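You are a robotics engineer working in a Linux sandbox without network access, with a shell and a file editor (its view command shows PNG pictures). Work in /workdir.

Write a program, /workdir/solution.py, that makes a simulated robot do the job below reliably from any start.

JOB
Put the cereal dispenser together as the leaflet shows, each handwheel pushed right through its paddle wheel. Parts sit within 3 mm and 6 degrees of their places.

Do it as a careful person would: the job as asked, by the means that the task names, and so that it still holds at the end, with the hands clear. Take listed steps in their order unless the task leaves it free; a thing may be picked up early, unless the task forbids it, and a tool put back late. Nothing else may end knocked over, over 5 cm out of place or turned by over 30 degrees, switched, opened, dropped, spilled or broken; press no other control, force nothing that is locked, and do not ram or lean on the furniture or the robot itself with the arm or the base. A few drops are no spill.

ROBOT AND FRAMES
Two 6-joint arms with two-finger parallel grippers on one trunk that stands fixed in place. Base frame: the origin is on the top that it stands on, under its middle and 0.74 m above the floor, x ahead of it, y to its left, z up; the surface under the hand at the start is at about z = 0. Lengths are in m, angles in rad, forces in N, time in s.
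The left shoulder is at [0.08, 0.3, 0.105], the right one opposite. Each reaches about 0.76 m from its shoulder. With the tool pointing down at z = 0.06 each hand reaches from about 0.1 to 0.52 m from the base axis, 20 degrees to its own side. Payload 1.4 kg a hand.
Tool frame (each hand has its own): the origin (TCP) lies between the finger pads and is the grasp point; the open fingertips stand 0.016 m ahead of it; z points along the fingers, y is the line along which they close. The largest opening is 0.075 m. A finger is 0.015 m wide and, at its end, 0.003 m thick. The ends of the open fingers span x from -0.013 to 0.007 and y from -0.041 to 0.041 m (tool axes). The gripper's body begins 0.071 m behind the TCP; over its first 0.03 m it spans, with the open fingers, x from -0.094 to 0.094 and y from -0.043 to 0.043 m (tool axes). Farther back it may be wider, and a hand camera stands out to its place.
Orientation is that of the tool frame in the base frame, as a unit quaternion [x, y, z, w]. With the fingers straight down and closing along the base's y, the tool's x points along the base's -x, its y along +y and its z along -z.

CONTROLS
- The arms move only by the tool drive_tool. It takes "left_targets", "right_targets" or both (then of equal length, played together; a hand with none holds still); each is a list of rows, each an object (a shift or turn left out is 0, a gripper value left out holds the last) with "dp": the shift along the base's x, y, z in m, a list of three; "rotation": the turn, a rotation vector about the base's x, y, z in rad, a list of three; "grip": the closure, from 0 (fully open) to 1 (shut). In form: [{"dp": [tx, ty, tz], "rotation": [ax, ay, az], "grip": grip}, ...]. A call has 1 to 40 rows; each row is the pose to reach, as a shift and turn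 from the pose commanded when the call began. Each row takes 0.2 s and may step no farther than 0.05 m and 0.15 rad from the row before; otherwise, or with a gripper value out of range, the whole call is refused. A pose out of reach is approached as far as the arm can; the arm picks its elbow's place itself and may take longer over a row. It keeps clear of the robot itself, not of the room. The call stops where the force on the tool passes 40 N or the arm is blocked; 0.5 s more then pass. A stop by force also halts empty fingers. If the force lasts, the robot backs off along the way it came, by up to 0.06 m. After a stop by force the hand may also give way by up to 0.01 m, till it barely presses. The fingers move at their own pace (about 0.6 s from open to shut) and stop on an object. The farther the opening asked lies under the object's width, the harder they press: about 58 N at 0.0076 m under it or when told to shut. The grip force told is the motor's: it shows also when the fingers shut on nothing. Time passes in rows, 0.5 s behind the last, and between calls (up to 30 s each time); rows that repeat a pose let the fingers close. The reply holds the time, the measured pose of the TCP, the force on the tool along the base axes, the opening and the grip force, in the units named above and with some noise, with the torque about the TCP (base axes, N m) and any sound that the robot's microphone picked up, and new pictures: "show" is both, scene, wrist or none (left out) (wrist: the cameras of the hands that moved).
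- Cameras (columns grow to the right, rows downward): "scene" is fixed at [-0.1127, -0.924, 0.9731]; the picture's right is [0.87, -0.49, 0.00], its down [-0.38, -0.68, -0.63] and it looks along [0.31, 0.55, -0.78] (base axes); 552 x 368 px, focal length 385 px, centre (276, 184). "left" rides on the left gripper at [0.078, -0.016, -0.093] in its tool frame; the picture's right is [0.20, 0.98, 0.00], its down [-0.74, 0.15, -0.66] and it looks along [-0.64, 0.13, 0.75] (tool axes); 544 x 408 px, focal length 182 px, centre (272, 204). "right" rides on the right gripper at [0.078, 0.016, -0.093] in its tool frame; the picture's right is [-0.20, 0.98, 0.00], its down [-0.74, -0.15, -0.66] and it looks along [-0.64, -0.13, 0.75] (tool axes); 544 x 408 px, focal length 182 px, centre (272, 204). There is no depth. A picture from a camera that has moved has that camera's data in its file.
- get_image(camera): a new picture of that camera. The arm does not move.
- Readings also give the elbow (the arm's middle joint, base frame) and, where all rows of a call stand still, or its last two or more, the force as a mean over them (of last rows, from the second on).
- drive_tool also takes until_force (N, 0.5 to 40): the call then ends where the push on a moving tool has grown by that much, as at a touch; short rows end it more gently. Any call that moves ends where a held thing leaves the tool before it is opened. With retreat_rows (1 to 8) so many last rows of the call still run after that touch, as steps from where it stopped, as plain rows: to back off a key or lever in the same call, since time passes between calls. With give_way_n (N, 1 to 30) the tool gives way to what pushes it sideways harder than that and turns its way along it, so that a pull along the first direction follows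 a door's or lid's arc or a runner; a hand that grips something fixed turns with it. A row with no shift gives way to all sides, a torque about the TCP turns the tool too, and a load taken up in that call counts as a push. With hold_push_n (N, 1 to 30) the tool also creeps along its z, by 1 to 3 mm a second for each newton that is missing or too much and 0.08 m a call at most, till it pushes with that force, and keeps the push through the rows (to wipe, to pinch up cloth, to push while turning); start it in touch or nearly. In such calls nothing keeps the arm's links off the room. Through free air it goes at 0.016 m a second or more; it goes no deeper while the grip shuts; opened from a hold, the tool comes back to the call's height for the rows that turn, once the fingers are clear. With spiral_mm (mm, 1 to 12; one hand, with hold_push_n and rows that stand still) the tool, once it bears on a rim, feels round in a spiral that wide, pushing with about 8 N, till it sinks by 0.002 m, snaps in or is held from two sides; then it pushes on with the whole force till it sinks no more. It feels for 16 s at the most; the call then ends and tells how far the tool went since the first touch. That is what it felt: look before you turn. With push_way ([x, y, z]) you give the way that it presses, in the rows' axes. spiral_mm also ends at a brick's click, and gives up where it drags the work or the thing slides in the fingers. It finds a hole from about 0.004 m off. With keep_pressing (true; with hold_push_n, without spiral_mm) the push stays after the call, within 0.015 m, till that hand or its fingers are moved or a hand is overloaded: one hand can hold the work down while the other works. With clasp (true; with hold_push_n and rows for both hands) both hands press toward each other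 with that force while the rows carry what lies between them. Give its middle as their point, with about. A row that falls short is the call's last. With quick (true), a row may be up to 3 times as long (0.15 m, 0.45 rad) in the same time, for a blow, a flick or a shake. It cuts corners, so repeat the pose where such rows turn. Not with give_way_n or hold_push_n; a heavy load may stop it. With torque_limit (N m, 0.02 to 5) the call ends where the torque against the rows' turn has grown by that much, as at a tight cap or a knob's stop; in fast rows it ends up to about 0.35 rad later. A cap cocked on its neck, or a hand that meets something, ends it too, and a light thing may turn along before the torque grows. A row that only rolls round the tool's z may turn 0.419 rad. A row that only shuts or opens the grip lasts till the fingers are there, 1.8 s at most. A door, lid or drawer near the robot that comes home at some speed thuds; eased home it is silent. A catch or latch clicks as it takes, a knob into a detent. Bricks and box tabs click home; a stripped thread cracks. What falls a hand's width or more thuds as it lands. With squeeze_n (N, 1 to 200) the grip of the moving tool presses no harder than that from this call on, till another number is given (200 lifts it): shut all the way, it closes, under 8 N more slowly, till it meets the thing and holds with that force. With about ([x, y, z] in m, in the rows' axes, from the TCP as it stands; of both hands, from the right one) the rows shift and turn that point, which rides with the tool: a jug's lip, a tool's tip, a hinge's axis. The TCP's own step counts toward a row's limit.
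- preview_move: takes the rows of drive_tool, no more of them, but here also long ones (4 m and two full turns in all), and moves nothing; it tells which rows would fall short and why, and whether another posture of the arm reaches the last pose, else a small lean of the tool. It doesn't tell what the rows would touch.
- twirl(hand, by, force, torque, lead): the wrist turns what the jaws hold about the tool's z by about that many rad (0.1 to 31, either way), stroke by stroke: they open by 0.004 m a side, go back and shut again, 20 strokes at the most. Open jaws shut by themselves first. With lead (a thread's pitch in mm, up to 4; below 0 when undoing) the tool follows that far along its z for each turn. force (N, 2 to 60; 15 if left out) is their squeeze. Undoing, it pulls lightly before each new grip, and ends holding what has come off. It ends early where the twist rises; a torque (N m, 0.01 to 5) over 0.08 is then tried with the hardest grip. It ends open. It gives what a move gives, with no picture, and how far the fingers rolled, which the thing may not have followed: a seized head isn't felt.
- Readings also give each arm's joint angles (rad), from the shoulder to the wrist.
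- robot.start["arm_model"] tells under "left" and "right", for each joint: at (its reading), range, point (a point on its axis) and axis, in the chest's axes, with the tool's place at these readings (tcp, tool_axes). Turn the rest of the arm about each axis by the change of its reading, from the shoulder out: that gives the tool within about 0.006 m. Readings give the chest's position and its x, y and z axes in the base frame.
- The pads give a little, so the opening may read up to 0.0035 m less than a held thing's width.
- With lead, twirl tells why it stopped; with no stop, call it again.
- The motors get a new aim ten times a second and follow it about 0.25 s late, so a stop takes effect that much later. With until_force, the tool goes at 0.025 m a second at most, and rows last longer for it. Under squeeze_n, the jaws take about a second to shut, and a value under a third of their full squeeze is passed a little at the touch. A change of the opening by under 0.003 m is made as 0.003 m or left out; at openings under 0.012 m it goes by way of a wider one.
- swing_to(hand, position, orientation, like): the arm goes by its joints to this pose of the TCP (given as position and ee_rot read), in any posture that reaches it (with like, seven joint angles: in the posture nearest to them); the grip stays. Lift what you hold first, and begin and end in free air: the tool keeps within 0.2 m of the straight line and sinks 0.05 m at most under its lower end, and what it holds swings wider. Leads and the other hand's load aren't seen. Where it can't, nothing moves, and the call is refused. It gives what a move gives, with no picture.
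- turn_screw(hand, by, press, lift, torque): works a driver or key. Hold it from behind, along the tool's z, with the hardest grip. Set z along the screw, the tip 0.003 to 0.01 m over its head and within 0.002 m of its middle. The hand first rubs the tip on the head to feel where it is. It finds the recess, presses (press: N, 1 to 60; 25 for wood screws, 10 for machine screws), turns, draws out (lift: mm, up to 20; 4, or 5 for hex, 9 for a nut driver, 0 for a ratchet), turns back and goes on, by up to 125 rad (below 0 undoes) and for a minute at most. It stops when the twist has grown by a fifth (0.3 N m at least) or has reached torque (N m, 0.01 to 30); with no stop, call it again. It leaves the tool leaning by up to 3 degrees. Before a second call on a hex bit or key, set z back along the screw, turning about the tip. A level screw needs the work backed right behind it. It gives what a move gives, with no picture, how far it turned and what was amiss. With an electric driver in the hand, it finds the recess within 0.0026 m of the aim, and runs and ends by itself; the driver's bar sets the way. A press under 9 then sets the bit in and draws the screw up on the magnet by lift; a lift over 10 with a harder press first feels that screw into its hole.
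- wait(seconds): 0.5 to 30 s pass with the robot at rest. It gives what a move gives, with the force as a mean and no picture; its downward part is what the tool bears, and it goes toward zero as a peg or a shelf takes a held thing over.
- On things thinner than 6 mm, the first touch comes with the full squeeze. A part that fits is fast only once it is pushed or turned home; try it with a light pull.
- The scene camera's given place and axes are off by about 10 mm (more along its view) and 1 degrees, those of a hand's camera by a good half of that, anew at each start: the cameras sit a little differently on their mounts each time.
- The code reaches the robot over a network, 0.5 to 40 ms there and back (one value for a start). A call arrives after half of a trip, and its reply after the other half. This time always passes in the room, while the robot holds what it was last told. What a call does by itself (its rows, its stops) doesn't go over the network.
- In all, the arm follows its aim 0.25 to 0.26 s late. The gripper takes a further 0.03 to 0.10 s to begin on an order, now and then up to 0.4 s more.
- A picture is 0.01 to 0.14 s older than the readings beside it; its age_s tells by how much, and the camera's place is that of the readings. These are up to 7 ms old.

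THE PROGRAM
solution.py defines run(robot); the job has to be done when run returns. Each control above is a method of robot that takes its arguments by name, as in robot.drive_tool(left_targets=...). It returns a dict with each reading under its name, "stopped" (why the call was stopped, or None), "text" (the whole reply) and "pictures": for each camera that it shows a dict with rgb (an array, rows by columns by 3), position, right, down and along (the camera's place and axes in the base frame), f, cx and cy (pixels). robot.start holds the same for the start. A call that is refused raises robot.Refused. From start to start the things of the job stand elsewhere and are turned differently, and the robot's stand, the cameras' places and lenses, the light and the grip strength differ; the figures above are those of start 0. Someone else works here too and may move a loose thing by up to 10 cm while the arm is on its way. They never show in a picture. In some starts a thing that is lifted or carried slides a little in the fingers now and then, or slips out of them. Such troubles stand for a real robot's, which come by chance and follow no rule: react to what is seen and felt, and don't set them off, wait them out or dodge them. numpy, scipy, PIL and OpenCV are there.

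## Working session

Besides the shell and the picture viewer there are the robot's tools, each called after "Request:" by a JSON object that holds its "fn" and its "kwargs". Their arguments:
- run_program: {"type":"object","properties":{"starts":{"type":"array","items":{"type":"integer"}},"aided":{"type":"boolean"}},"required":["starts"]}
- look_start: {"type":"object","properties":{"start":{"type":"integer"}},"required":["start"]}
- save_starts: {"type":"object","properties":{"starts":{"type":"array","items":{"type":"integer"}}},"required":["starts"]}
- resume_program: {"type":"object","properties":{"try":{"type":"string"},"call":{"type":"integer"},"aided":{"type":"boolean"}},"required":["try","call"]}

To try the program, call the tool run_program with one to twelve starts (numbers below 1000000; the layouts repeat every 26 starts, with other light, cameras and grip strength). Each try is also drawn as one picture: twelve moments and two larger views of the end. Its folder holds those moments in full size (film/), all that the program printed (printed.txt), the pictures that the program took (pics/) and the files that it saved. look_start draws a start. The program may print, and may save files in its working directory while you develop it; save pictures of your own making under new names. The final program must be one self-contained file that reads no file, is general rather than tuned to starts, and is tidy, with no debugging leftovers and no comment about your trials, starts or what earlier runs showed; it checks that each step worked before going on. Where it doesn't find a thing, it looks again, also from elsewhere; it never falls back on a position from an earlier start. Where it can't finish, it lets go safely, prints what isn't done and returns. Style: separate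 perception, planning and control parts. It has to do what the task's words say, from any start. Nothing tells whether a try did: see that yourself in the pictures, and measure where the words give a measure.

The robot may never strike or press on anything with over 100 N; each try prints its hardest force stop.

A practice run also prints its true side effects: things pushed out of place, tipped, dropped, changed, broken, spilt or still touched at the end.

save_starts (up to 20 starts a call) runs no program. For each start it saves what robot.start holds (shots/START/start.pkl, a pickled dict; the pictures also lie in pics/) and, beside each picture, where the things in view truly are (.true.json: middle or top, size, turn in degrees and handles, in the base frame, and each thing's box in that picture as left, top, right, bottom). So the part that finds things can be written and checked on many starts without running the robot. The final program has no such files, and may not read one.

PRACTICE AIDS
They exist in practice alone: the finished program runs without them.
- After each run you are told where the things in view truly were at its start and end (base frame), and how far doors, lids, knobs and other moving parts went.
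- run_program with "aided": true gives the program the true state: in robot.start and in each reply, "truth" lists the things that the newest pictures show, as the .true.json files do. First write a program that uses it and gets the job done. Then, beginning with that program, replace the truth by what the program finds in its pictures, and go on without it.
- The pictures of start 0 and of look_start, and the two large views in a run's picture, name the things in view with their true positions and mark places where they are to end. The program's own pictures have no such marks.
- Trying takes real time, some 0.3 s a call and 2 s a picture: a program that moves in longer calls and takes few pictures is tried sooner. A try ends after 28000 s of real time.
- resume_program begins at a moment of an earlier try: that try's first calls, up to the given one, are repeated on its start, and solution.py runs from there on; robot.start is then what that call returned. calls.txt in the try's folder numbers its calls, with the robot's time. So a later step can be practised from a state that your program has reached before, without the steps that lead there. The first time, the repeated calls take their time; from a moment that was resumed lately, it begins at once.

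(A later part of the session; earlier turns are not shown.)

```bash
cd /workdir; X='CHECKPOINT|plan 0$|look|glide' W=130 tools/lg
```

```text
/workdir/runs/022_start1
234 0 MOVE green handwheel right 3.2 [ 0.12 -0.06] [-53. 14. 110. 54. 89. -56.] [ 75. 1. 126. 52. 90. 8.] plan 4s
242 488 grip 0 -> 33.3
252 506 grip 47 -> 47.3
254 509 DONE green handwheel T [-152.2 -123.7 17. ] yaw 56 tilt 90 z [-0.002, 0.037] bel [-3. 0. 0.] st [0.255, -0.199]
254 509 MOVE green handwheel left 1.3 seat [ 83. 30. 87. 53. 85. -29.] [ 71. 30. 71. 33. 75. -95.] plan 0s
262 536 grip 0 -> 33.3
265 543 TEXT None left hand out of reach, approached as far as the arm can: row 16 (row 16: the arm would meet the other arm; shor
265 543 TROUBLE the left arm stopped: out of reach T [-152.1 -122.7 42. ] yaw 56 tilt 90 z [0.022, 0.061] bel [ 95. 66. 216.] st [
268 543 MOVE green handwheel left 2.6 seat [ 80. 10. 74. 55. 88. -87.] [ 72. 30. 71. 34. 75. -94.] plan 0s
269 544 TEXT None left hand out of reach, approached as far as the arm can: row 1 (row 1: the arm would meet the other arm; short 
269 544 TROUBLE the left arm stopped: out of reach T [-54.3 -55.2 253. ] yaw 1 tilt 95 z [0.225, 0.28] bel [ 0. 1. -2.] st [0.255,
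272 544 MOVE green handwheel left 4.2 seat [ 80. 10. 74. 54. 88. -87.] [ 72. 30. 70. 35. 76. -94.] plan 0s
273 546 TEXT None left hand out of reach, approached as far as the arm can: row 1 (row 1: the arm would meet the other arm; short 
273 546 TROUBLE the left arm stopped: out of reach T [-54.3 -55.2 252. ] yaw 1 tilt 95 z [0.224, 0.279] bel [-0. 1. -1.] st [0.255
276 546 MOVE green handwheel left 3.3 [ 0.1 -0.06] [ 80. 10. 74. 54. 88. -87.] [83. 30. 86. 53. 88. -6.] plan 1s
277 551 TEXT None left hand out of reach, approached as far as the arm can: row 15 (row 15: the arm would meet the other arm; shor
277 551 TROUBLE the left arm stopped: out of reach T [-53.2 -54.4 251. ] yaw 1 tilt 95 z [0.224, 0.279] bel [-70. -74. -66.] st [0
280 551 MOVE green handwheel left 3.2 [0.14 0.04] [82. 13. 74. 58. 91. -6.] [ 74. 11. 113. 46. 86. -15.] plan 1s
288 562 grip 47 -> 47.3
290 565 DONE green handwheel T [-243.1 -103.2 17. ] yaw 82 tilt 90 z [-0.008, 0.041] bel [-0. -1. 1.] st [0.255, -0.199]
290 565 MOVE green handwheel left 2.0 seat [ 77. 2. 124. 33. 86. -10.] [ 67. 31. 70. 36. 62. -99.] plan 0s
298 584 grip 0 -> 32.2
307 605 misfit@64 3.8 0.2 [ 3.1 -0.3 1.6 0. -0.5 -0.4]
308 608 misfit@64 1.5 3.2 [ 0.9 -3.2 0.9 -0.2 -0.5 -0.5]
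309 612 misfit@64 2.3 0.6 [-1.5 -0.6 -1.6 -0.2 0.7 -0. ]
310 612 misfit@64 4.7 -2.7 [-2.7 2.7 -3.9 0.8 1.3 0.9]
311 617 misfit@64 2.1 -1.8 [-0.1 1.8 -2. -0.2 0.2 0.2]
312 620 misfit@64 1.9 -0.1 [-0.5 0.1 -1.8 0. 0.4 0.1]
313 624 misfit@64 1.0 -0.8 [-0.8 0.8 0.7 0.1 0. 0. ]
314 624 misfit@64 1.9 -2.2 [-1.6 2.2 0.1 0.5 0.2 0.3]
315 627 misfit@64 0.3 -0.8 [ 0. 0.8 0.3 0.1 0. -0. ]
316 627 misfit@64 0.9 -1.6 [-0.5 1.6 0.5 0.2 0.1 0.2]
317 632 misfit@54 1.7 2.3 [ 0.8 -2.3 -1.3 -0.1 -0.1 -0.3]
318 632 misfit@54 1.3 1.9 [-0. -2. -1.6 0.4 0.3 -0.3]
320 647 misfit@0 0.7 1.3 [ 0.2 -1.3 0.9 -0.4 -0.2 -0.2]
321 647 misfit@0 1.8 1.6 [ 1.1 -1.6 -0. -1.1 1.5 -0.8]
323 649 grip 47 -> 47.3
325 654 DONE green handwheel [0. 0. 0. 0. 0. 0.] T [ 58.9 -11.4 157. ] yaw -5 tilt 91 z [0.135, 0.179] bel [-0. 1. -2.] st [0.255,
325 654 MOVE hopper right 1.5 seat [ 49. 12. 102. 25. 122. 32.] [ 43. -30. 99. 64. 113. 22.] plan 0s
333 679 grip 0 -> 2.4
342 694 misfit@11 4.9 -2.6 [ 3.4 -3.3 -2.9 -0.9 -0.5 0.1]
343 696 misfit@11 2.2 -2.8 [ 0.3 -2.1 -3. -0.5 -0.3 0.2]
344 699 misfit@11 1.0 -1.7 [-0.2 -0.8 -1.7 -0.1 -0.2 0.3]
345 699 misfit@11 1.1 -1.8 [-0.4 0.7 -2. 0.1 -0.4 0.4]
346 702 misfit@0 5.5 8.4 [-3.2 4.3 7.6 1.8 1.2 -0.1]
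347 706 circle 0.002 F [-2.0, -0.9, 3.6]
347 706 misfit@0 5.7 8.7 [-3.8 4.1 7.9 1.8 1.2 -0.1]
348 709 circle 0.0035 F [-1.8, 0.7, 2.1]
348 709 misfit@0 5.5 8.5 [-3.4 3.9 7.8 1.7 1.3 -0.4]
349 712 circle 0.005 F [-3.0, 2.1, 3.3]
350 712 misfit@0 7.6 8.3 [-6.7 3.4 7.5 1.6 2. -0.1]
350 712 misfit@0 7.6 8.3 [-6.7 3.4 7.5 1.6 2. -0.1]
352 717 misfit@11 0.4 -1.2 [-0.2 0.1 -1.3 -0.2 -0. -0.2]
353 717 misfit@11 1.2 -1.0 [ 0.2 1.1 -1.1 0. -0.3 -0.1]
354 720 misfit@11 0.6 0.9 [ 0.5 0.2 0.8 0.2 -0. -0.1]
355 720 misfit@11 1.2 0.5 [ 1.1 0.2 0.4 0.1 -0.2 -0.2]
356 723 misfit@11 0.8 0.6 [ 0.7 -0.1 0.6 0. -0.1 -0.2]
357 723 misfit@11 0.9 0.7 [ 0.7 0.3 0.7 0.1 -0.1 -0.3]
358 727 misfit@0 0.6 2.4 [ 0.5 0.3 2.1 0.7 0.4 -0. ]
359 730 circle 0.002 F [-2.0, 1.9, 2.4]
359 730 misfit@0 1.0 2.4 [ 0.7 0.6 2.1 0.9 0.3 -0.1]
360 734 circle 0.0035 F [-3.2, 1.1, 2.1]
360 734 misfit@0 0.8 2.3 [ 0.7 0.4 2.1 0.7 0.3 -0.1]
361 737 circle 0.005 F [-2.0, 1.5, 3.7]
362 737 misfit@0 0.8 2.4 [0.2 0.6 2.1 0.9 0.3 0.2]
364 739 grip 15 -> 14.7
366 742 DONE hopper [ 0.3 1.1 0.3 0. -0.2 -0.2] T [-61.5 1.6 231. ] yaw 0 tilt 0 z [0.166, 0.296] bel [ 2. -0. -3.] st [0.255, -0.
366 742 MOVE hopper right 2.8 seat [ 13. 0. 115. 20. 116. 25.] [ 33. -33. 100. 64. 106. 14.] plan 0s
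373 759 grip 0 -> 2.4
375 761 LOST green lid right [ 430. -451. 15.] T [285.9 104.6 16. ] yaw -20 tilt 0 z [0.0, 0.032] bel [ 1. -3. -2.] st [0.255, -0.
Trying again, as the left arm stopped: out of reach.
Trying again, as the left arm stopped: out of reach.
Trying again, as the left arm stopped: out of reach.
Trying again, as the left arm stopped: out of reach.
```

```bash
cd /workdir; ls; wc -l src/*; ls runs | tail -5; cat solution.py; cat tools/dev.py; cat tools/lg
```

```text
old
pics
runs
shots
solution.py
src
start0
tools
view
   127 src/a_math.py
    99 src/b_shape.py
   103 src/c_arm.py
   185 src/d_parts.py
   284 src/e_fit.py
   202 src/f_world.py
   255 src/g_sight.py
   172 src/j_room.py
   359 src/k_plan.py
   125 src/m_control.py
   202 src/n_handle.py
   114 src/p_job.py
  2227 total
018_start3
019_start1
020_start1
021_start1
022_start1
exec(open('/workdir/tools/dev.py').read())
def run(robot):
    dev_run(robot,('019',234),9)
"""Dev harness: exec'd by solution.py. Logs calls, pictures and checkpoints."""
import os
os.environ['OMP_NUM_THREADS']='1'; os.environ['OPENBLAS_NUM_THREADS']='1'
import sys,pickle,time,json,io,types,copy
sys.path.insert(0,'/workdir/tools')
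exec(open('/workdir/tools/dbg.py').read())
import sol
class Rec:
    def __init__(s,robot,n=0): s.r=robot; s.n=n; s.start=robot.start; s.Refused=robot.Refused; s.truth={}; s.T=None; s.t=0; s.last=None
    def __getattr__(s,k):
        if k.startswith('__'): raise AttributeError(k)
        f=getattr(s.r,k)
        def g(**kw):
            r=f(**kw); s.n+=1; s.t=r.get('t',s.t); s.last=r
            if r.get('truth') and r.get('pictures'): s.T=r['truth']
            if k=='drive_tool':
                with open('moves.pkl','ab') as o: pickle.dump((s.n,kw,{a:b for a,b in r.items() if a not in('pictures','truth')}),o)
                if r['stopped'] or 'short' in r['text'] or 'sound' in r['text'].lower(): log('  TEXT',r['stopped'],' | '.join([l for l in r['text'].split('\n') if not l.startswith(('left_','right_','chest','t:','truth','left joints','right joints'))][:3]))
            return r
        return g
REC=None
Part.sightings=Part.credit=Part.holes_seen=Part.times_moved=0; Part.fallen=False; Part.grasp=None; Grasp.margins=1.0
def log(*a):
    with open('log.txt','a') as o: print('%3d %5.0f'%(REC.n,REC.t),*a,file=o)
class P(pickle.Pickler):
    def persistent_id(s,o):
        if isinstance(o,Rec): return 'robot'
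        if isinstance(o,Kind): return 'kind:'+KN[id(o)]
KN={}
KINDS={}
def kinds():
    if not KINDS:
        KINDS.update({'stand':stand_kind(),'tray':tray_kind(),'bridge':bridge_kind(),'chute':chute_kind(),'paddle wheel':paddle_kind(),'hopper':hopper_kind()})
        for c in('orange','green'): KINDS[c+' handwheel']=handwheel_kind(c); KINDS[c+' lid']=lid_kind(c)
    return KINDS
class U(pickle.Unpickler):
    def persistent_load(s,p): return REC if p=='robot' else kinds()[p[5:]]
def dumps(o,world):
    KN.update({id(p.kind):p.name for p in world.parts}); b=io.BytesIO(); P(b).dump(o); return b.getvalue()
def loads(b):
    o=U(io.BytesIO(b)).load()
    if isinstance(o,Job):
        o.world.__dict__.setdefault('setbacks',[])
        if hasattr(o,'arms'):
            o.hands={}
            for n,a in o.__dict__.pop('arms').items():
                h=o.hands[n]=Hand.__new__(Hand); h.__dict__.update(world=o.world,eyes=o.eyes,name=n,arm=a,tool=a.tool,gripped=None); a.__dict__.setdefault('vigour',np.ones(6))
        if o.planner:
            for a,b in zip(o.planner.seats,leaflet_seats(o.world)): a.__dict__.update({k:v for k,v in b.__dict__.items() if k not in("part","support")})
    return o
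def checkpoint(job,tag=''):
    for h in job.hands.values(): h.arm.reply={k:v for k,v in h.arm.reply.items() if k!='pictures'}
    v=job.eyes.views; job.eyes.views={}
    open('cp_%d.pkl'%REC.n,'wb').write(dumps(job,job.world)); log('CHECKPOINT',tag); job.eyes.views=v
def short(p): return ''.join(w[:2] for w in p.name.split())
def true_of(p,W):
    T=getattr(REC,'T',None)
    if not T: return None
    REC.truth.update({t['name']:t for t in T if 'stand' in t['name']}); st=REC.truth.get('dispenser stand'); c=[t for t in T if TN.get(t['name'])==p.name]
    if not c or not st: return None
    S=frame((*st['centre'][:2],0),rot_z(st['yaw']*DEG)); m=carry(inverse(W.named('stand')[0].pose()),p.middle())
    t=min(c,key=lambda t:norm(carry(inverse(S),np.array(t['centre']))-m))
    return carry(inverse(S),np.array(t['centre'])),t,st,m
def truth(p,W):
    r=true_of(p,W)
    if r is None: return ''
    x,t,st,m=r
    return 'T %s yaw %d tilt %d z %s bel %s st %s'%((x/MM).round(1),t['yaw']-st['yaw'],t['tilt'],t['foot_top_z'],((m-x)/MM).round(0),st['centre'][:2])
def wrap(cls,name,after=None,before=None):
    f=getattr(cls,name)
    def g(self,*a,**k):
        if before: before(self,*a,**k)
        r=f(self,*a,**k)
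        if after: after(self,r,*a,**k)
        return r
    setattr(cls,name,g)
class Enough(Exception): pass
def hook(steps):
    study=Eyes.study
    def study2(self,camera,picture,watched=()):
        T=getattr(REC,'T',None) if REC.n else REC.start.get('truth')
        with open('look_%d_%s.pkl'%(REC.n,camera),'wb') as o: o.write(dumps((self.world,camera,{**picture,'rgb':cv2.imencode('.png',picture['rgb'])[1]},list(watched),T),self.world))
        t=time.time(); tried={}; fol=Sight.follow; known=set(self.world.known())
        def fol2(s,part,w):
            f=fol(s,part,w); tried[part]=f; return f
        Sight.follow=fol2
        try: s=study(self,camera,picture,watched)
        finally: Sight.follow=fol
        out=''
        for p in self.world.parts:
            f=s.fits.get(p) or tried.get(p)
            if f is not None and (p in watched or f is not tried.get(p) or (p not in s.fits and p.misses)):
                out+=' %s%s %.2f/%d'%('!' if p not in s.fits else '+' if f is not tried.get(p) else '',short(p),f.support,f.size)
            if self.robot is not None and self.world.rests and (p in known)!=p.known: log('FOUND' if p.known else 'LOST',p.name,camera,(p.middle()/MM).round(),truth(p,self.world))
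        log(' look',camera,out)
        return s
    Eyes.study=study2
    def gl(self,r,targets,*a,**k):
        e=offset(targets[-1],self.tool.pose()); R=targets[-1][:3,:3]
        log('  glide err',(R@e[:3]/MM).round(1),(R@e[3:]/DEG).round(1),'F',self.reply[self.hand+'_contact_force'])
    wrap(Arm,'glide',gl)
    wrap(Arm,'grip',lambda self,r,o:log('  grip %.0f -> %.1f'%(o/MM,self.tool.opening/MM)))
    wrap(Seat,'misfit',lambda self,r,gap:log('   misfit@%.0f %.1f %.1f'%(gap/MM,r[0]/MM,r[1]/MM),(offset(self.pose_at(gap),self.part.pose())/spread(1,1)).round(1)))
    wrap(Arm,'circle',lambda self,r,t,a,rad:log('  circle',rad,'F',self.reply[self.hand+'_contact_force']))
    def done(self,r,m):
        p=m.part; log('  DONE',p.name,(offset(m.seat.local,p.local)/spread(1,1)).round(1) if m.seat and p.parent else '',truth(p,self.world))
    def mv(self,m):
        REC.move=m; log('MOVE',m.part.name,m.take.hand,'%.1f'%m.cost,'seat' if m.seat else m.put.place.pose[:2,3],joints_for(m.take.hand,m.take.tool)/DEG//1,joints_for(m.put.hand,m.put.tool)/DEG//1,'plan %.0fs'%(time.process_time()-REC.t0))
    wrap(Job,'carry_out',done,mv)
    def st(self):
        checkpoint(self); REC.t0=time.process_time(); REC.steps=getattr(REC,'steps',0)+1 if 'steps' in REC.__dict__ else 1
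        if REC.steps>steps: raise Enough()
    wrap(Job,'step',None,st)
    def rec(self):
        m=REC.__dict__.get('move'); log('TROUBLE',sys.exc_info()[1],truth(m.part,self.world) if m else '')
    wrap(Job,'recover',None,rec)
def dev_run(robot,resume=None,steps=99):
    global REC
    hook(steps); REC=Rec(robot,resume[1] if resume else 0)
    if resume:
        job=loads(open(glob.glob('/workdir/runs/%s*/cp_%d.pkl'%resume)[0],'rb').read()); Job.survey=lambda s:None
        job.eyes.views={h:View(pickle.load(open('/workdir/shots/0/start.pkl','rb'))['pictures'][h]) for h in SIDES}
    else: job=Job(REC)
    try:
        try: job.assemble(); log('FINISHED')
        except (DeadEnd,Trouble,robot.Refused) as r: log('STOPPING',r)
        job.finish(); job.eyes.look('scene')
        for s in job.planner.seats if job.planner else ():
            r=true_of(s.part,job.world)
            if r is not None:
                want=carry(s.pose(at()),s.part.kind.middle); log('END',short(s.part),((r[0]-want)/MM).round(1),'yaw',(r[1]['yaw']-r[2]['yaw']+45)%90-45,'tilt',r[1]['tilt'])
    except Enough: pass
#!/bin/bash
# lg [run] [from] : compact log
d=$(ls -d /workdir/runs/${1:-}* | tail -1); [ -z "$1" ] && d=$(ls -d /workdir/runs/* | tail -1)
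echo $d; awk -v a=${2:-0} -v b=${3:-99999} '$1>=a && $1<=b' $d/log.txt | grep -v -E "${X:-glide err|CHECKPOINT|plan 0}" | sed 's/np.float64//g;s/  */ /g' | cut -c1-${W:-150} | head -${N:-70}; tail -5 $d/printed.txt
```

```bash
cd /workdir; cat src/p_job.py src/n_handle.py
```

```text
# ======================================================================================
# The job: looking round, moving one part after the other, and coping with troubles
# ======================================================================================

SURVEY = {"left": (-55, -10), "right": (65, 25, -25, -70)}
MOST_STEPS = 60


class Job:
    def __init__(self, robot):
        self.world = World(robot.start)
        self.eyes = Eyes(robot, self.world)
        self.hands = {name: Hand(robot, self.world, self.eyes, name) for name in SIDES}
        self.planner = None
        for camera in ("scene", "left", "right"):
            self.eyes.study(camera, robot.start["pictures"][camera])

    def survey(self):
        for hand in self.hands.values():
            hand.rise()
        for name, azimuths in SURVEY.items():
            for k, azimuth in enumerate(azimuths):
                lookout = tool_pose(name, posture(name, azimuth * DEG, np.array(0.17), np.array(0.205), 20 * DEG))
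                self.hands[name].go(lookout, WIDEST * (1 - k % 2 * 0.6))
                self.hands[name].look()
            self.hands[name].park()
        self.eyes.look("scene")
        self.search()
        self.world.drop_spares()
        self.world.rests = [(part.pose() @ at(0, 28, -7), (16, 7, 10)) for part in self.world.known() if "handwheel" in part.name]
        self.planner = Planner(self.world)

    def search(self):
        """Looks from one place after another for the parts whose places are not known."""
        visited = []
        while self.world.missing() and len(visited) < 14:
            name, lookout = next_lookout(self.world, visited)
            visited.append((name, lookout))
            try:
                self.hands[other(name)].park()
                self.hands[name].go(lookout, WIDEST)
            except Trouble:
                continue
            self.hands[name].look()
            if len(visited) % 4 == 0:
                self.eyes.look("scene")

    def carry_out(self, move):
        hand, part, hold = self.hands[move.put.hand], move.part, move.take
        try:
            self.hands[other(hand.name)].park()
            if not part.held():
                hand.take(part, move.take)
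            hold = move.put
            put = self.planner.as_held(move)
            if put is None:
                raise Trouble(f"the {part.name} cannot be put there as it is held")
            part.relabel(put.tool @ part.local, put.place.pose)
            hand.put(part, put, move.seat)
        except Change:
            raise
        except Trouble:
            self.world.setbacks.append(hold)
            raise
        part.times_moved += 1

    def recover(self):
        """After a trouble, finds out whether the hands still have what they held."""
        for hand in self.hands.values():
            for part in self.world.known():
                if part.parent is hand.tool:
                    hand.look([part])
                    hand.look([part])
                    if hand.has_lost(part):
                        part.lose()
        self.eyes.look("scene")

    def step(self):
        """Does the next thing that is to be done. Tells whether there was one."""
        if not any(part.held() for part in self.world.parts):
            self.search()
        if not self.planner.open_seats():
            return False
        move = self.planner.next_move()
        if move is None:
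            raise DeadEnd(f"the hands find no way to put the {self.planner.open_seats()[0].part.name} in")
        self.carry_out(move)
        return True

    def assemble(self):
        self.survey()
        for _ in range(MOST_STEPS):
            try:
                if not self.step():
                    return
            except Trouble as trouble:
                print(f"Trying again, as {trouble}.")
                self.recover()
        raise DeadEnd("too many attempts have failed")

    def finish(self):
        for hand in self.hands.values():
            hand.park()


def run(robot):
    job = Job(robot)
    try:
        job.assemble()
    except (DeadEnd, Trouble, robot.Refused) as reason:
        print(f"Stopping, as {reason}.")
    job.finish()


# ======================================================================================
# Control: taking a part, putting it in its place and checking that it is there
# ======================================================================================

PRESS = 2.5 * MM


class Hand:
    """One arm, guided by the eyes."""

    def __init__(self, robot, world, eyes, name):
        self.world, self.eyes, self.name = world, eyes, name
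        self.arm, self.tool = Arm(robot, world, name), world.tools[name]
        self.gripped = None

    def look(self, watched=()):
        return self.eyes.look(self.name, watched)

    def body(self, opening=0.0):
        """The arm, with what it holds, in the room as it is now."""
        idle = self.world.tools[other(self.name)]
        room = Room(self.world.layout(), self.world.rests + arm_boxes(idle.hand, idle.joints()))
        load = [carry(part.local, part.kind.skin) for part in self.world.known() if part.parent is self.tool]
        return Body(self.tool, room, max(opening, self.tool.opening), *load)

    def go(self, goal, grip=None, settle=False, short=0.0):
        """Goes to a tool pose, or stops that far short of it. Tells whether there was a way to go."""
        body = self.body(grip or 0.0)
        path = Route(body, self.tool.joints(), joints_for(self.name, goal)).find()
        if path is None:
            raise Trouble(f"the {self.name} arm finds no clear way")
        path = dense(path, 0.01)
        count = np.flatnonzero(apart(tool_pose(self.name, path), goal) >= short).max(initial=0)
        if count:
            self.arm.travel(path[:count + 1], body, grip, settle)
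        return count > 0

    def park(self):
        if np.abs(self.tool.joints() - PARKED[self.name]).max() > 8 * DEG:
            self.go(tool_pose(self.name, PARKED[self.name]))

    def rise(self):
        """Goes straight up from the start, over everything that stands on the table."""
        start = self.tool.pose()
        outward = unit((start[:3, 3] - arm_root(self.name)) * [1, 1, 0])
        pitched = rot_exp(np.cross(outward, UP) * 22 * DEG) @ start[:3, :3]
        poses = np.array([start, shifted(start, 0.015 * UP), frame(start[:3, 3] + 0.1 * UP - 0.04 * outward, pitched)])
        self.arm.travel(joints_for(self.name, poses), self.body())

    def withdraw(self, shift):
        self.arm.glide([shifted(self.tool.pose(), shift)], step=5 * MM, tail=3, free=False)

    def confirm(self, part, expected):
        """Makes sure that a part still lies where the plan has it. Tells whether it showed."""
        sight = self.look([part])
        if part.misses or not part.known:
            raise Change(f"the {part.name} is not where it was")
        part.relabel(part.pose(), expected)
        if apart(part.pose(), expected) > 0.012 or angle_between(part.pose(), expected) > 10 * DEG:
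            raise Change(f"the {part.name} has moved")
        return part in sight.fits

    def approach(self, part, hold):
        """Brings the open hand over a part, with a look from a safe distance on the way."""
        relative = inverse(hold.place.pose) @ hold.tool
        hover = lambda: shifted(part.pose() @ relative, hold.back)
        if self.go(hover(), hold.grasp.opening, short=0.08):
            self.confirm(part, hold.place.pose)
        self.go(hover(), hold.grasp.opening, settle=True)
        for _ in range(3):
            if not self.confirm(part, hold.place.pose):
                raise Trouble(f"the {part.name} does not show from above")
            if apart(self.tool.pose(), hover()) < 6 * MM:
                break
            self.arm.glide([hover()])
        return hover(), part.pose() @ relative

    def take(self, part, hold):
        hover, target = self.approach(part, hold)
        self.arm.glide([hover, target], step=5 * MM)
        if apart(self.tool.pose(), target) > 1.5 * MM:
            self.arm.glide([target])
        self.arm.grip(0.0)
        if abs(self.tool.opening + 1.2 * MM - hold.grasp.width) > 4 * MM:
            self.arm.grip(hold.grasp.opening)
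            self.withdraw(hold.back)
            raise Trouble(f"the fingers did not close on the {part.name} as they should")
        variants = part.kind.symmetries @ hold.grasp.pose
        actual = inverse(part.pose()) @ self.tool.pose()
        nominal = variants[np.argmin(angle_between(variants, actual) + 10 * apart(variants, actual))]
        grasp = nudged(nominal, offset(nominal, actual) * [1, 0, 1, 0, 1, 0])
        part.put(self.tool, inverse(grasp), spread((2, 0.7, 2), (1.5, 3, 1.5)))
        part.grasp, self.gripped = hold.grasp, self.tool.opening
        self.withdraw(hold.place.way)
        self.watch_held(part)

    def watch_held(self, part, supports=()):
        """Sees how a part sits in the fingers now."""
        part.loosen(spread((0.5, 0.2, 0.5), (0.3, 0.6, 0.3)))
        self.look([part, *supports])
        if part.misses == 1:
            self.look([part, *supports])
        if self.has_lost(part):
            raise Change(f"the {part.name} has slipped out of the fingers")

    def has_lost(self, part):
        return self.tool.opening < self.gripped - 5 * MM or (part.misses > 1 and self.tool.opening < 0.5 * self.gripped + 0.3 * MM)

    def carry_near(self, part, place):
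        """Carries a part toward its place, and makes sure from a safe distance that nothing has moved there."""
        supports = [(support, support.pose()) for support in place.supports]
        if self.go(shifted(place.pose, place.way) @ inverse(part.local), short=0.11):
            self.eyes.look("scene")
            self.watch_held(part, place.supports)
        if any(not support.known or apart(support.pose(), pose) > 0.015 for support, pose in supports):
            raise Change("the stand has moved")

    def vantage(self, part, seat):
        """A tool pose near the front of a seat from which its supports show past the held part."""
        front, body = seat.pose_at(norm(seat.way)) @ inverse(part.local), self.body()
        poses = shifted(front, np.mgrid[-0.06:0.07:0.03, -0.06:0.07:0.03, 0.02:0.06:0.03].reshape(3, -1).T)
        q = joints_for(self.name, poses)
        poses = poses[(body.spare(q) > 0.1) & (body.clearance(q) > 0.02)]
        merits = [min(self.eyes.would_show(self.name, pose, seat.place().supports), 200) - 1500 * apart(pose, front) for pose in poses]
        for pose in poses[np.argsort(merits)[::-1]]:
            if Route(body, *joints_for(self.name, np.array([pose, front]))).is_straight(0.01):
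                return pose
        return front

    def align(self, part, seat):
        """Brings a held part right in front of its seat, looking and correcting in turn."""
        ready = seat.depth + 3 * MM
        for _ in range(4):
            for _ in range(3):
                self.arm.glide([seat.pose_at(ready) @ inverse(part.local)])
                across, along = seat.misfit(ready)
                if across < 1.0 * MM and abs(along) < 2 * MM:
                    break
            self.watch_held(part, seat.place().supports)
            if seat.misfit(ready)[0] < 1.2 * MM:
                return
        if seat.misfit(ready)[0] > 3 * MM:
            raise Trouble(f"the {part.name} does not come in line with its place")

    def press(self, part, seat, gap, slack):
        """Moves a held part on till that gap is left, feeling round where it bears on a rim. Tells if it got there."""
        target = lambda: seat.pose_at(gap - PRESS * (gap == 0)) @ inverse(part.local)
        self.arm.glide([target()], step=2 * MM, tail=5, free=False)
        for radius in (2 * MM, 3.5 * MM, 5 * MM) if seat.firm else ():
            if seat.misfit(gap)[1] < 0.8 * slack:
                break
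            self.arm.circle(target(), seat.direction(), radius)
        self.watch_held(part, seat.place().supports)
        return seat.misfit(gap)[1] < slack

    def insert(self, part, seat):
        front = lambda: seat.pose_at(norm(seat.way)) @ inverse(part.local)
        self.go(self.vantage(part, seat))
        self.watch_held(part, seat.place().supports)
        self.go(front(), settle=True)
        for _ in range(3):
            self.align(part, seat)
            if all(self.press(part, seat, *stage) for stage in seat.stages()):
                return
            self.withdraw((seat.depth + 3 * MM - seat.misfit(0.0)[1]) * seat.direction())
        self.arm.glide([front()], tail=3)
        raise Trouble(f"the {part.name} does not go in")

    def set_down(self, part, place):
        tool = lambda shift: shifted(place.pose, shift) @ inverse(part.local)
        self.go(tool(place.way))
        self.watch_held(part)
        self.arm.glide([tool(place.way / 3), tool(-1.5 * MM * UP)], tail=4, free=False)

    def release(self, part, hold, seat):
        self.arm.relax()
        self.arm.grip(hold.grasp.release())
        if seat:
            part.put(seat.support.part, seat.local, seat.play)
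        else:
            part.lay(level(part.pose(), part.kind), 5, 4)
        self.withdraw(hold.back)
        self.look([part])

    def put(self, part, hold, seat):
        self.carry_near(part, hold.place)
        if seat:
            self.insert(part, seat)
        else:
            self.set_down(part, hold.place)
        self.release(part, hold, seat)


def level(pose, kind):
    """The resting pose nearest to a pose."""
    lies = np.concatenate([lie @ kind.symmetries for lie in kind.lies])
    lie = lies[np.argmax(lies[:, 2, :3] @ pose[2, :3])]
    turn = pose[:3, :3] @ lie[:3, :3].T
    flat = rot_z(np.arctan2(turn[1, 0] - turn[0, 1], turn[0, 0] + turn[1, 1]))
    return frame(np.r_[pose[:2, 3], lie[2, 3]], flat @ lie[:3, :3])
```

```bash
cd /workdir; cat src/k_plan.py
```

```text
# ======================================================================================
# Planning: how to hold a part
# ======================================================================================

LEAST_GAP, LEAST_ROOM, LIFT = 5 * MM, 0.06, 0.025 * UP


class Place:
    """A pose for a part, with the way along which it comes out and the parts that it sits on or in."""

    def __init__(self, pose, way=LIFT, supports=()):
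        self.pose, self.way, self.supports = pose, way, tuple(supports)


class Hold:
    """A way for a hand to hold a part at a place. The empty hand comes and goes by the shift back."""

    def __init__(self, hand, grasp, place, tool, back, cost):
        self.hand, self.grasp, self.place, self.tool, self.back, self.cost = hand, grasp, place, tool, back, cost


def reaches(world, hand, kind, place, grasps, taking):
    """The tool poses of each grasp's variants at a place (or a stack of them), and how awkward each is."""
    slants = kind.slants if taking and not place.supports else np.zeros(1)
    tips = at(z=14) @ turned(rot_x(slants)) @ at(z=-14)
    variants = kind.symmetries[:, None] @ np.array([g.pose for g in grasps])[:, None, None] @ tips
    tools = place.pose[..., None, None, None, :, :] @ variants
    q, lifted = (joints_for(hand, pose) for pose in (tools, shifted(tools, place.way)))
    spare = np.minimum(world.tools[hand].spare(q), world.tools[hand].spare(lifted))
    costs = (np.array([g.cost for g in grasps])[:, None, None] + np.abs(slants) / (8 * DEG)
             + 2 * ramp(spare, 0.25, LEAST_ROOM) ** 2 + 0.6 * (q[..., 4] - np.pi / 2) ** 2 + 0.05 * q[..., 5] ** 2)
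    for failed in world.setbacks:
        costs += (failed.hand == hand) * 1.5 * ((apart(tools, failed.tool) < 0.02) & (angle_between(tools, failed.tool) < 8 * DEG))
    costs[(spare < LEAST_ROOM * grasps[0].margins) | (tools[..., 2, 2] > -0.2)] = np.inf
    return tools.reshape(tools.shape[:-4] + (-1, 4, 4)), costs.reshape(costs.shape[:-2] + (-1,))


def holds(world, hand, part, place, room, grasps, taking):
    """The best hold for each of the grasps that the hand can use at a place. The room has the part there."""
    found = {}
    if not grasps:
        return found
    tools, costs = reaches(world, hand, part.kind, place, grasps, taking)
    openings = np.array([g.opening if taking else g.release() for g in grasps])
    top = carry(place.pose, part.kind.skin)[:, 2].max()
    for opening in set(openings):
        which, variant = np.nonzero(np.isfinite(costs) & (openings == opening)[:, None])
        if not len(which):
            continue
        tool, body = tools[which, variant], Body(world.tools[hand], room, opening)
        rise = np.maximum(top - carry(tool, [[0, 0, 0.016]])[:, :, 2], 0) + 0.012
        for back in (rise * UP, rise * tool[:, :3, 2] / np.minimum(tool[:, 2:3, 2], -0.5)):
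            q = joints_for(hand, np.stack([shifted(tool, shift) for shift in (0, back / 2, back, place.way / 2, place.way)]))
            gap = body.clearance(q.reshape(-1, 6), (part,) + place.supports).reshape(5, -1).min(0)
            spare = body.spare(q[2])
            total = costs[which, variant] + 3 * ramp(gap, 0.012, LEAST_GAP) ** 2 + ramp(spare, 0.15, 0.03)
            for k in np.flatnonzero((gap > LEAST_GAP * grasps[0].margins) & (spare > 0.03)):
                grasp = grasps[which[k]]
                if grasp not in found or total[k] < found[grasp].cost:
                    found[grasp] = Hold(hand, grasp, place, tool[k], back[k], total[k])
    return found


# ======================================================================================
# Planning: the leaflet's steps, and what to move next
# ======================================================================================

class Seat:
    """Where a part belongs on its support. It comes in against the way, engaging over the last depth of it."""

    def __init__(self, part, support, local, way, depth, firm=True):
        self.part, self.support, self.local, self.way, self.depth = part, support, local, np.array(way) * MM, depth * MM
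        self.firm = firm
        self.play = spread((1, 1, 0.4), (0.4, 0.4, 0.07 / part.kind.radius))

    def taken(self):
        return self.support is None or self.part.parent is self.support.part

    def pose(self, site=None):
        """The pose as the parts under it stand now, or with the stand at another site."""
        if self.support is None:
            return self.part.pose() if site is None else site
        real = site is None and self.support.taken()
        return (self.support.part.pose() if real else self.support.pose(site)) @ self.local

    def direction(self):
        return self.pose()[:3, :3] @ unit(self.way)

    def pose_at(self, gap):
        return shifted(self.pose(), gap * self.direction())

    def stages(self):
        """Gaps to reach one after the other, past the rim and home, each with how far short the part may stay."""
        home = (0.0, np.clip(0.35 * self.depth, 1.6 * MM, 4 * MM))
        return [(self.depth - 7 * MM, 3.5 * MM), home] if self.depth > 12 * MM else [home]

    def misfit(self, gap):
        """How far the part's leading end is off its pose at that gap: across the way at most, and along it."""
        skin, along = self.part.kind.skin, self.direction()
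        heights = skin @ unit(self.way)
        leading = skin[heights < heights.min() + 8 * MM]
        errors = carry(self.part.pose(), leading) - carry(self.pose_at(gap), leading)
        return norm(errors - np.outer(errors @ along, along)).max(), (np.mean(errors @ along) + np.max(errors @ along)) / 2

    def place(self, site=None):
        pose, supports, seat = self.pose(site), [], self.support
        while seat:
            supports, seat = supports + [seat.part], seat.support
        return Place(pose, pose[:3, :3] @ self.way, supports)


def leaflet_seats(world):
    """The seats in the leaflet's order; the stand's x runs from its orange label to its green one."""
    def twins(name):
        return sorted(world.named(name), key=lambda part: carry(inverse(stand.part.pose()), part.middle())[0])

    def coloured(name):
        return world.named("orange " + name) + world.named("green " + name)

    stand = Seat(world.named("stand")[0], None, at(), (0, 0, 0), 0)
    tray = Seat(world.named("tray")[0], stand, at(z=16), (0, 0, 20), 4)
    bridge = Seat(world.named("bridge")[0], stand, at(z=116), (0, 0, 29), 20)
    chutes = [Seat(part, bridge, at(x, 0, -10), (0, 0, 25), 16) for part, x in zip(twins("chute"), (-WINDOW_X, WINDOW_X))]
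    paddles = [Seat(part, chute, at(z=51), (0, 0, 42), 22) for part, chute in zip(twins("paddle wheel"), chutes)]
    wheels = [Seat(part, chute, at(0, -10.3, HOLE_Z), (0, -70, 0), 61) for part, chute in zip(coloured("handwheel"), chutes)]
    hoppers = [Seat(part, chute, at(z=58), (0, 0, 18), 8) for part, chute in zip(twins("hopper"), chutes)]
    lids = [Seat(part, hopper, at(z=123), (0, 0, 16), 7, False) for part, hopper in zip(coloured("lid"), hoppers)]
    return [tray, bridge] + chutes + paddles + wheels + hoppers + lids


class Move:
    """Taking a part and putting it down again, on its seat or, with none, on the table."""

    def __init__(self, part, take, put, seat=None):
        self.part, self.take, self.put, self.seat = part, take, put, seat
        self.cost = take.cost + put.cost


PARKED = {"left": posture("left", 50 * DEG, np.array(0.17), np.array(0.23), 25 * DEG),
          "right": posture("right", -60 * DEG, np.array(0.17), np.array(0.23), 25 * DEG)}
SITES = frame(np.mgrid[0.25:0.35:0.03, -0.31:-0.16:0.035, 0:1].reshape(3, -1, 1).transpose(1, 2, 0),
              rot_z(np.array([-100, -90, -80]) * DEG)).reshape(-1, 4, 4)
UNREACHABLE = 12.0


def other(hand):
    return "left" if hand == "right" else "right"


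class Planner:
    def __init__(self, world):
        self.world, self.seats = world, leaflet_seats(world)
        self.stand = self.seats[0].support.part
        self.site = None

    def open_seats(self):
        return [seat for seat in self.seats if not seat.taken()]

    def room(self, layout, hand, idle=None):
        idle = PARKED[other(hand)] if idle is None else idle
        return Room(layout, self.world.rests + arm_boxes(other(hand), idle))

    def holds(self, part, place, layout, taking, grasps=None):
        """For each hand, the best hold for each grasp."""
        return {hand: holds(self.world, hand, part, place, self.room({**layout, part: place.pose}, hand),
                            list(part.kind.grasps if grasps is None else grasps[hand]), taking) for hand in SIDES}

    def source(self, part, layout):
        """Where a part is. One that hangs in its seat has to come out by the seat's way."""
        for seat in self.seats:
            place = seat.place()
            if seat.part.kind is part.kind and seat.support.taken() and apart(place.pose, layout[part]) < seat.depth + 0.02:
                return Place(layout[part], place.way, place.supports)
        return Place(layout[part])

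    def present_hold(self, part):
        """How a part is held now, in the form in which holds are planned."""
        grasp = Grasp(inverse(part.local), part.grasp.width, part.grasp.opening, margins=0.4)
        hold = Hold(part.parent.hand, grasp, Place(part.pose()), part.parent.pose(), 0 * UP, 0.0)
        return {hold.hand: {grasp: hold}, other(hold.hand): {}}

    def as_held(self, move):
        """The hold at the end of a move, now that the part is in the fingers, or None if it is not possible."""
        place = move.seat.place() if move.seat else move.put.place
        puts = self.holds(move.part, place, self.world.layout(), False, self.present_hold(move.part))
        return next(iter(puts[move.put.hand].values()), None)

    def direct(self, part, goal, layout, seat=None):
        if part.held():
            takes = self.present_hold(part)
            puts = self.holds(part, goal, layout, False, takes)
            return [Move(part, takes[hand][grasp], put, seat) for hand in SIDES for grasp, put in puts[hand].items()]
        puts = self.holds(part, goal, layout, False)
        takes = self.holds(part, self.source(part, layout), layout, True, puts)
        moves = [Move(part, take, puts[hand][grasp], seat) for hand in SIDES for grasp, take in takes[hand].items()]
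        return sorted(moves, key=lambda move: move.cost)

    def layout_before(self, seat, layout, site=None):
        """How things will stand when it is this seat's turn."""
        earlier = self.seats[:self.seats.index(seat)]
        moved = {} if site is None else {self.stand: site}
        return {**layout, **moved, **{s.part: s.pose(site) for s in earlier if site is not None or not s.taken()}}

    def spots(self, part, layout, keep_free):
        """Poses in which the part can lie on the table, and a cost for how near they are to other things."""
        kind = part.kind
        spun = kind.lies[0] @ kind.symmetries @ inverse(kind.lies[0])
        yaws = np.arange(0, 2 * np.pi / np.sum(spun[:, 2, 2] > 0.999) - 1e-6, (10 if kind.radius > 0.1 else 22.5) * DEG)
        grid = np.mgrid[0.1:0.45:0.02, -0.74:0.34:0.02, 0:1].reshape(3, -1, 1).transpose(1, 2, 0)
        poses = frame(grid, rot_z(yaws)).reshape(-1, 4, 4) @ kind.lies[0]
        fixed = [box for hand in SIDES for box in arm_boxes(hand, PARKED[hand])]
        room = Room({p: pose for p, pose in layout.items() if p is not part}, self.world.rests + fixed + keep_free)
        gaps = room.floor_gaps(carry(poses, kind.skin)).min(1)
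        return poses[gaps > 0.014], 2.5 * ramp(gaps[gaps > 0.014], 0.06, 0.014) ** 2

    def keep_free(self, part):
        """The table around the stand, where no part is to be set down; tall ones keep farther off."""
        margin = 45 if part.kind.middle[2] > 0.05 else 5
        sites = [self.stand.pose()] + ([] if self.site is None else [self.site])
        return [(site @ at(0, -margin, 10), (140 + margin, 62 + 2 * margin, 10)) for site in sites]

    def rough_costs(self, part, poses, partners, taking):
        """The least cost at each pose, by reach alone, of a hold together with its partner at the other end."""
        best = np.full(len(poses), np.inf)
        for hand, paired in partners.items():
            grasps = sorted(paired, key=lambda grasp: paired[grasp].cost)[:10]
            near = np.flatnonzero(norm((poses[:, :3, 3] - arm_root(hand))[:, :2]) < 0.62)
            for rows in np.array_split(near, len(near) // 200 + 1) if grasps and len(near) else []:
                costs = reaches(self.world, hand, part.kind, Place(poses[rows]), grasps, taking)[1].min(-1)
                best[rows] = np.minimum(best[rows], (costs + [paired[g].cost for g in grasps]).min(-1))
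        return best

    def set_aside(self, seat, layout, keep_free=()):
        """Moves that lay a part on the table where it can be taken to its seat from, the best first."""
        part = seat.part
        source = Place(part.pose()) if part.held() else self.source(part, layout)
        takes = self.present_hold(part) if part.held() else self.holds(part, source, layout, True)
        later = self.layout_before(seat, layout, self.site)
        finals = self.holds(part, seat.place(self.site), later, False)
        poses, costs = self.spots(part, layout, self.keep_free(part) + list(keep_free))
        costs += 2 * apart(poses, source.pose) + 2 * apart(poses, seat.pose(self.site))
        totals = costs + self.rough_costs(part, poses, takes, False)
        totals[np.isfinite(totals)] += self.rough_costs(part, poses[np.isfinite(totals)], finals, True)
        moves = []
        for _ in range(120):
            k = np.argmin(totals) if len(totals) else None
            if k is None or totals[k] > min([move.cost + 0.3 for move in moves], default=1e9):
                break
            totals[(apart(poses, poses[k]) < 0.03) & (angle_between(poses, poses[k]) < 12 * DEG)] += 0.5
            totals[k], spot = np.inf, Place(poses[k])
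            again = self.holds(part, spot, later, True, finals)
            onward = [hold.cost + finals[hand][grasp].cost for hand in SIDES for grasp, hold in again[hand].items()]
            for hand, puts in self.holds(part, spot, layout, False, takes).items() if onward else []:
                for grasp, put in puts.items():
                    moves.append(Move(part, takes[hand][grasp], put))
                    moves[-1].cost += min(onward) + costs[k]
        return sorted(moves, key=lambda move: move.cost)

    def site_cost(self, site):
        """How awkward the whole job is with the stand at this site and nothing else around."""
        total = 0.0
        for seat in self.open_seats():
            found = self.holds(seat.part, seat.place(site), self.layout_before(seat, {}, site), False)
            least = min([hold.cost for hand in SIDES for hold in found[hand].values()], default=UNREACHABLE)
            total += min(least + max(least - 1.5, 0), UNREACHABLE)
        return total

    def in_the_way(self, site, layout):
        """The seats whose parts lie where the stand would pass on its way to the site."""
        sweep = [(blend(self.stand.pose(), site, share) @ at(z=10), (140, 62, 10)) for share in np.linspace(0, 1, 5)]
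        room = Room({}, sweep)
        return [seat for seat in self.open_seats()
                if room.gaps(carry(layout[seat.part], seat.part.kind.skin) * [1, 1, 0]).min() < 0.012 * (apart(site, self.stand.pose()) > 0)]

    def choose_site(self, layout):
        """Where the stand should be, or None if it may as well stay."""
        here = self.stand.pose()
        best = (self.site_cost(here) - 1.5, None)
        free = Room({}, self.world.rests).floor_gaps(carry(SITES, self.stand.kind.skin)).min(1) > 0.012
        efforts = [25 * apart(site, here) + 4 * angle_between(site, here) + len(self.in_the_way(site, layout)) for site in SITES[free]]
        for k in np.argsort(efforts)[:30]:
            if efforts[k] + 8 < best[0]:
                best = min(best, (efforts[k] + self.site_cost(SITES[free][k]), SITES[free][k]), key=lambda entry: entry[0])
        return best[1]

    def unblock(self, seat, layout):
        """Moves that take away what lies nearest to a part that no hand gets at."""
        spots = [layout[seat.part], seat.pose()]
        near = Room({}, [(spot, (30, 30, 30)) for spot in spots])
        others = sorted((s for s in self.open_seats() if s is not seat),
                        key=lambda s: near.gaps(carry(layout[s.part], s.part.kind.skin)).min() - s.part.kind.middle[2])[:3]
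        helpful = [s for s in others
                   if self.direct(seat.part, seat.place(), {p: pose for p, pose in layout.items() if p is not s.part})]
        for s in helpful + others:
            yield from self.set_aside(s, layout, keep_free=[(frame(spots[0][:3, 3]), (110, 110, 10))])

    def moves(self):
        """What could be moved next, the best first."""
        layout, seats = self.world.layout(), self.open_seats()
        for seat in seats:
            if seat.part.held():
                if seat is seats[0] and self.stand.known:
                    yield from (move for move in self.direct(seat.part, seat.place(), layout, seat) if move.put.cost < 5)
                yield from self.set_aside(seat, layout)
                return
        if not (seats[0].part.known and self.stand.known):
            return
        seats = [seat for seat in seats if seat.part.known]
        if self.site is not None:
            for seat in self.in_the_way(self.site, layout):
                yield from self.set_aside(seat, layout)
            yield from self.direct(self.stand, Place(self.site, 0 * UP), layout)
        for seat in seats[1:]:
            later = self.layout_before(seat, layout)
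            if not self.direct(seat.part, seat.place(), later):
                takes = self.holds(seat.part, self.source(seat.part, layout), later, True)
                if min([hold.cost for hand in SIDES for hold in takes[hand].values()], default=UNREACHABLE) > 2.5:
                    yield from self.set_aside(seat, layout)
        direct = self.direct(seats[0].part, seats[0].place(), layout, seats[0])
        yield from (move for move in direct if move.cost < 6)
        yield from sorted(self.set_aside(seats[0], layout) + direct, key=lambda move: move.cost + 2 * (move.seat is None))
        yield from self.unblock(seats[0], layout)

    def has_routes(self, move):
        part, tool, layout = move.part, self.world.tools[move.put.hand], self.world.layout()
        joints = lambda hold, shift: joints_for(tool.hand, shifted(hold.tool, shift))
        empty = Body(tool, self.room(layout, tool.hand), move.take.grasp.opening)
        laden = Body(tool, self.room({p: pose for p, pose in layout.items() if p is not part}, tool.hand), move.take.grasp.width,
                     carry(inverse(move.take.tool) @ move.take.place.pose, part.kind.skin))
        lifted = tool.joints() if part.held() else joints(move.take, move.take.place.way)
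        return (Route(laden, lifted, joints(move.put, move.put.place.way)).find() is not None
                and (part.held() or Route(empty, PARKED[tool.hand], joints(move.take, move.take.back)).find() is not None))

    def next_move(self):
        return next(filter(self.has_routes, islice(self.moves(), 25)), None)


def next_lookout(world, visited):
    """A hand and a tool pose from which to look for the missing parts, away from where has been looked from."""
    lost = [part.middle() * [1, 1, 0] for part in world.missing() if part.sightings]
    wanted = np.array(lost) if lost else np.mgrid[0.1:0.5:0.1, -0.7:0.31:0.1, 0:1].reshape(3, -1).T
    best = (-np.inf, None, None)
    for hand, tool in world.tools.items():
        body = Body(tool, Room(world.layout(), arm_boxes(other(hand), PARKED[other(hand)])), WIDEST)
        q = np.concatenate([posture(hand, azimuth * DEG, np.array([0.14, 0.2, 0.28, 0.36, 0.25, 0.35]),
                                    np.array([0.18, 0.2, 0.19, 0.19, 0.3, 0.3]), np.array([15, 20, 10, 10, 40, 35]) * DEG)
                            for azimuth in range(-110, 111, 15)])
        q = np.concatenate([q + [0, 0, 0, 0, 0, roll] for roll in (0.0, -1.2, 1.2)])
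        poses = tool_pose(hand, q[(tool.spare(q) > 0.1) & (body.clearance(q) > 0.03)])
        cameras = poses @ world.cameras[hand].local
        seen = carry(inverse(cameras), wanted)
        merits = np.mean(ramp(unit(seen)[..., 2], 0.6, 0.85) / np.maximum(norm(seen), 0.25), 1)
        for earlier_hand, earlier in visited:
            merits *= ramp(apart(cameras, earlier @ world.cameras[earlier_hand].local), -0.02, 0.2)
        if len(poses) and merits.max() > best[0]:
            best = (merits.max(), hand, poses[merits.argmax()])
    return best[1:]
```

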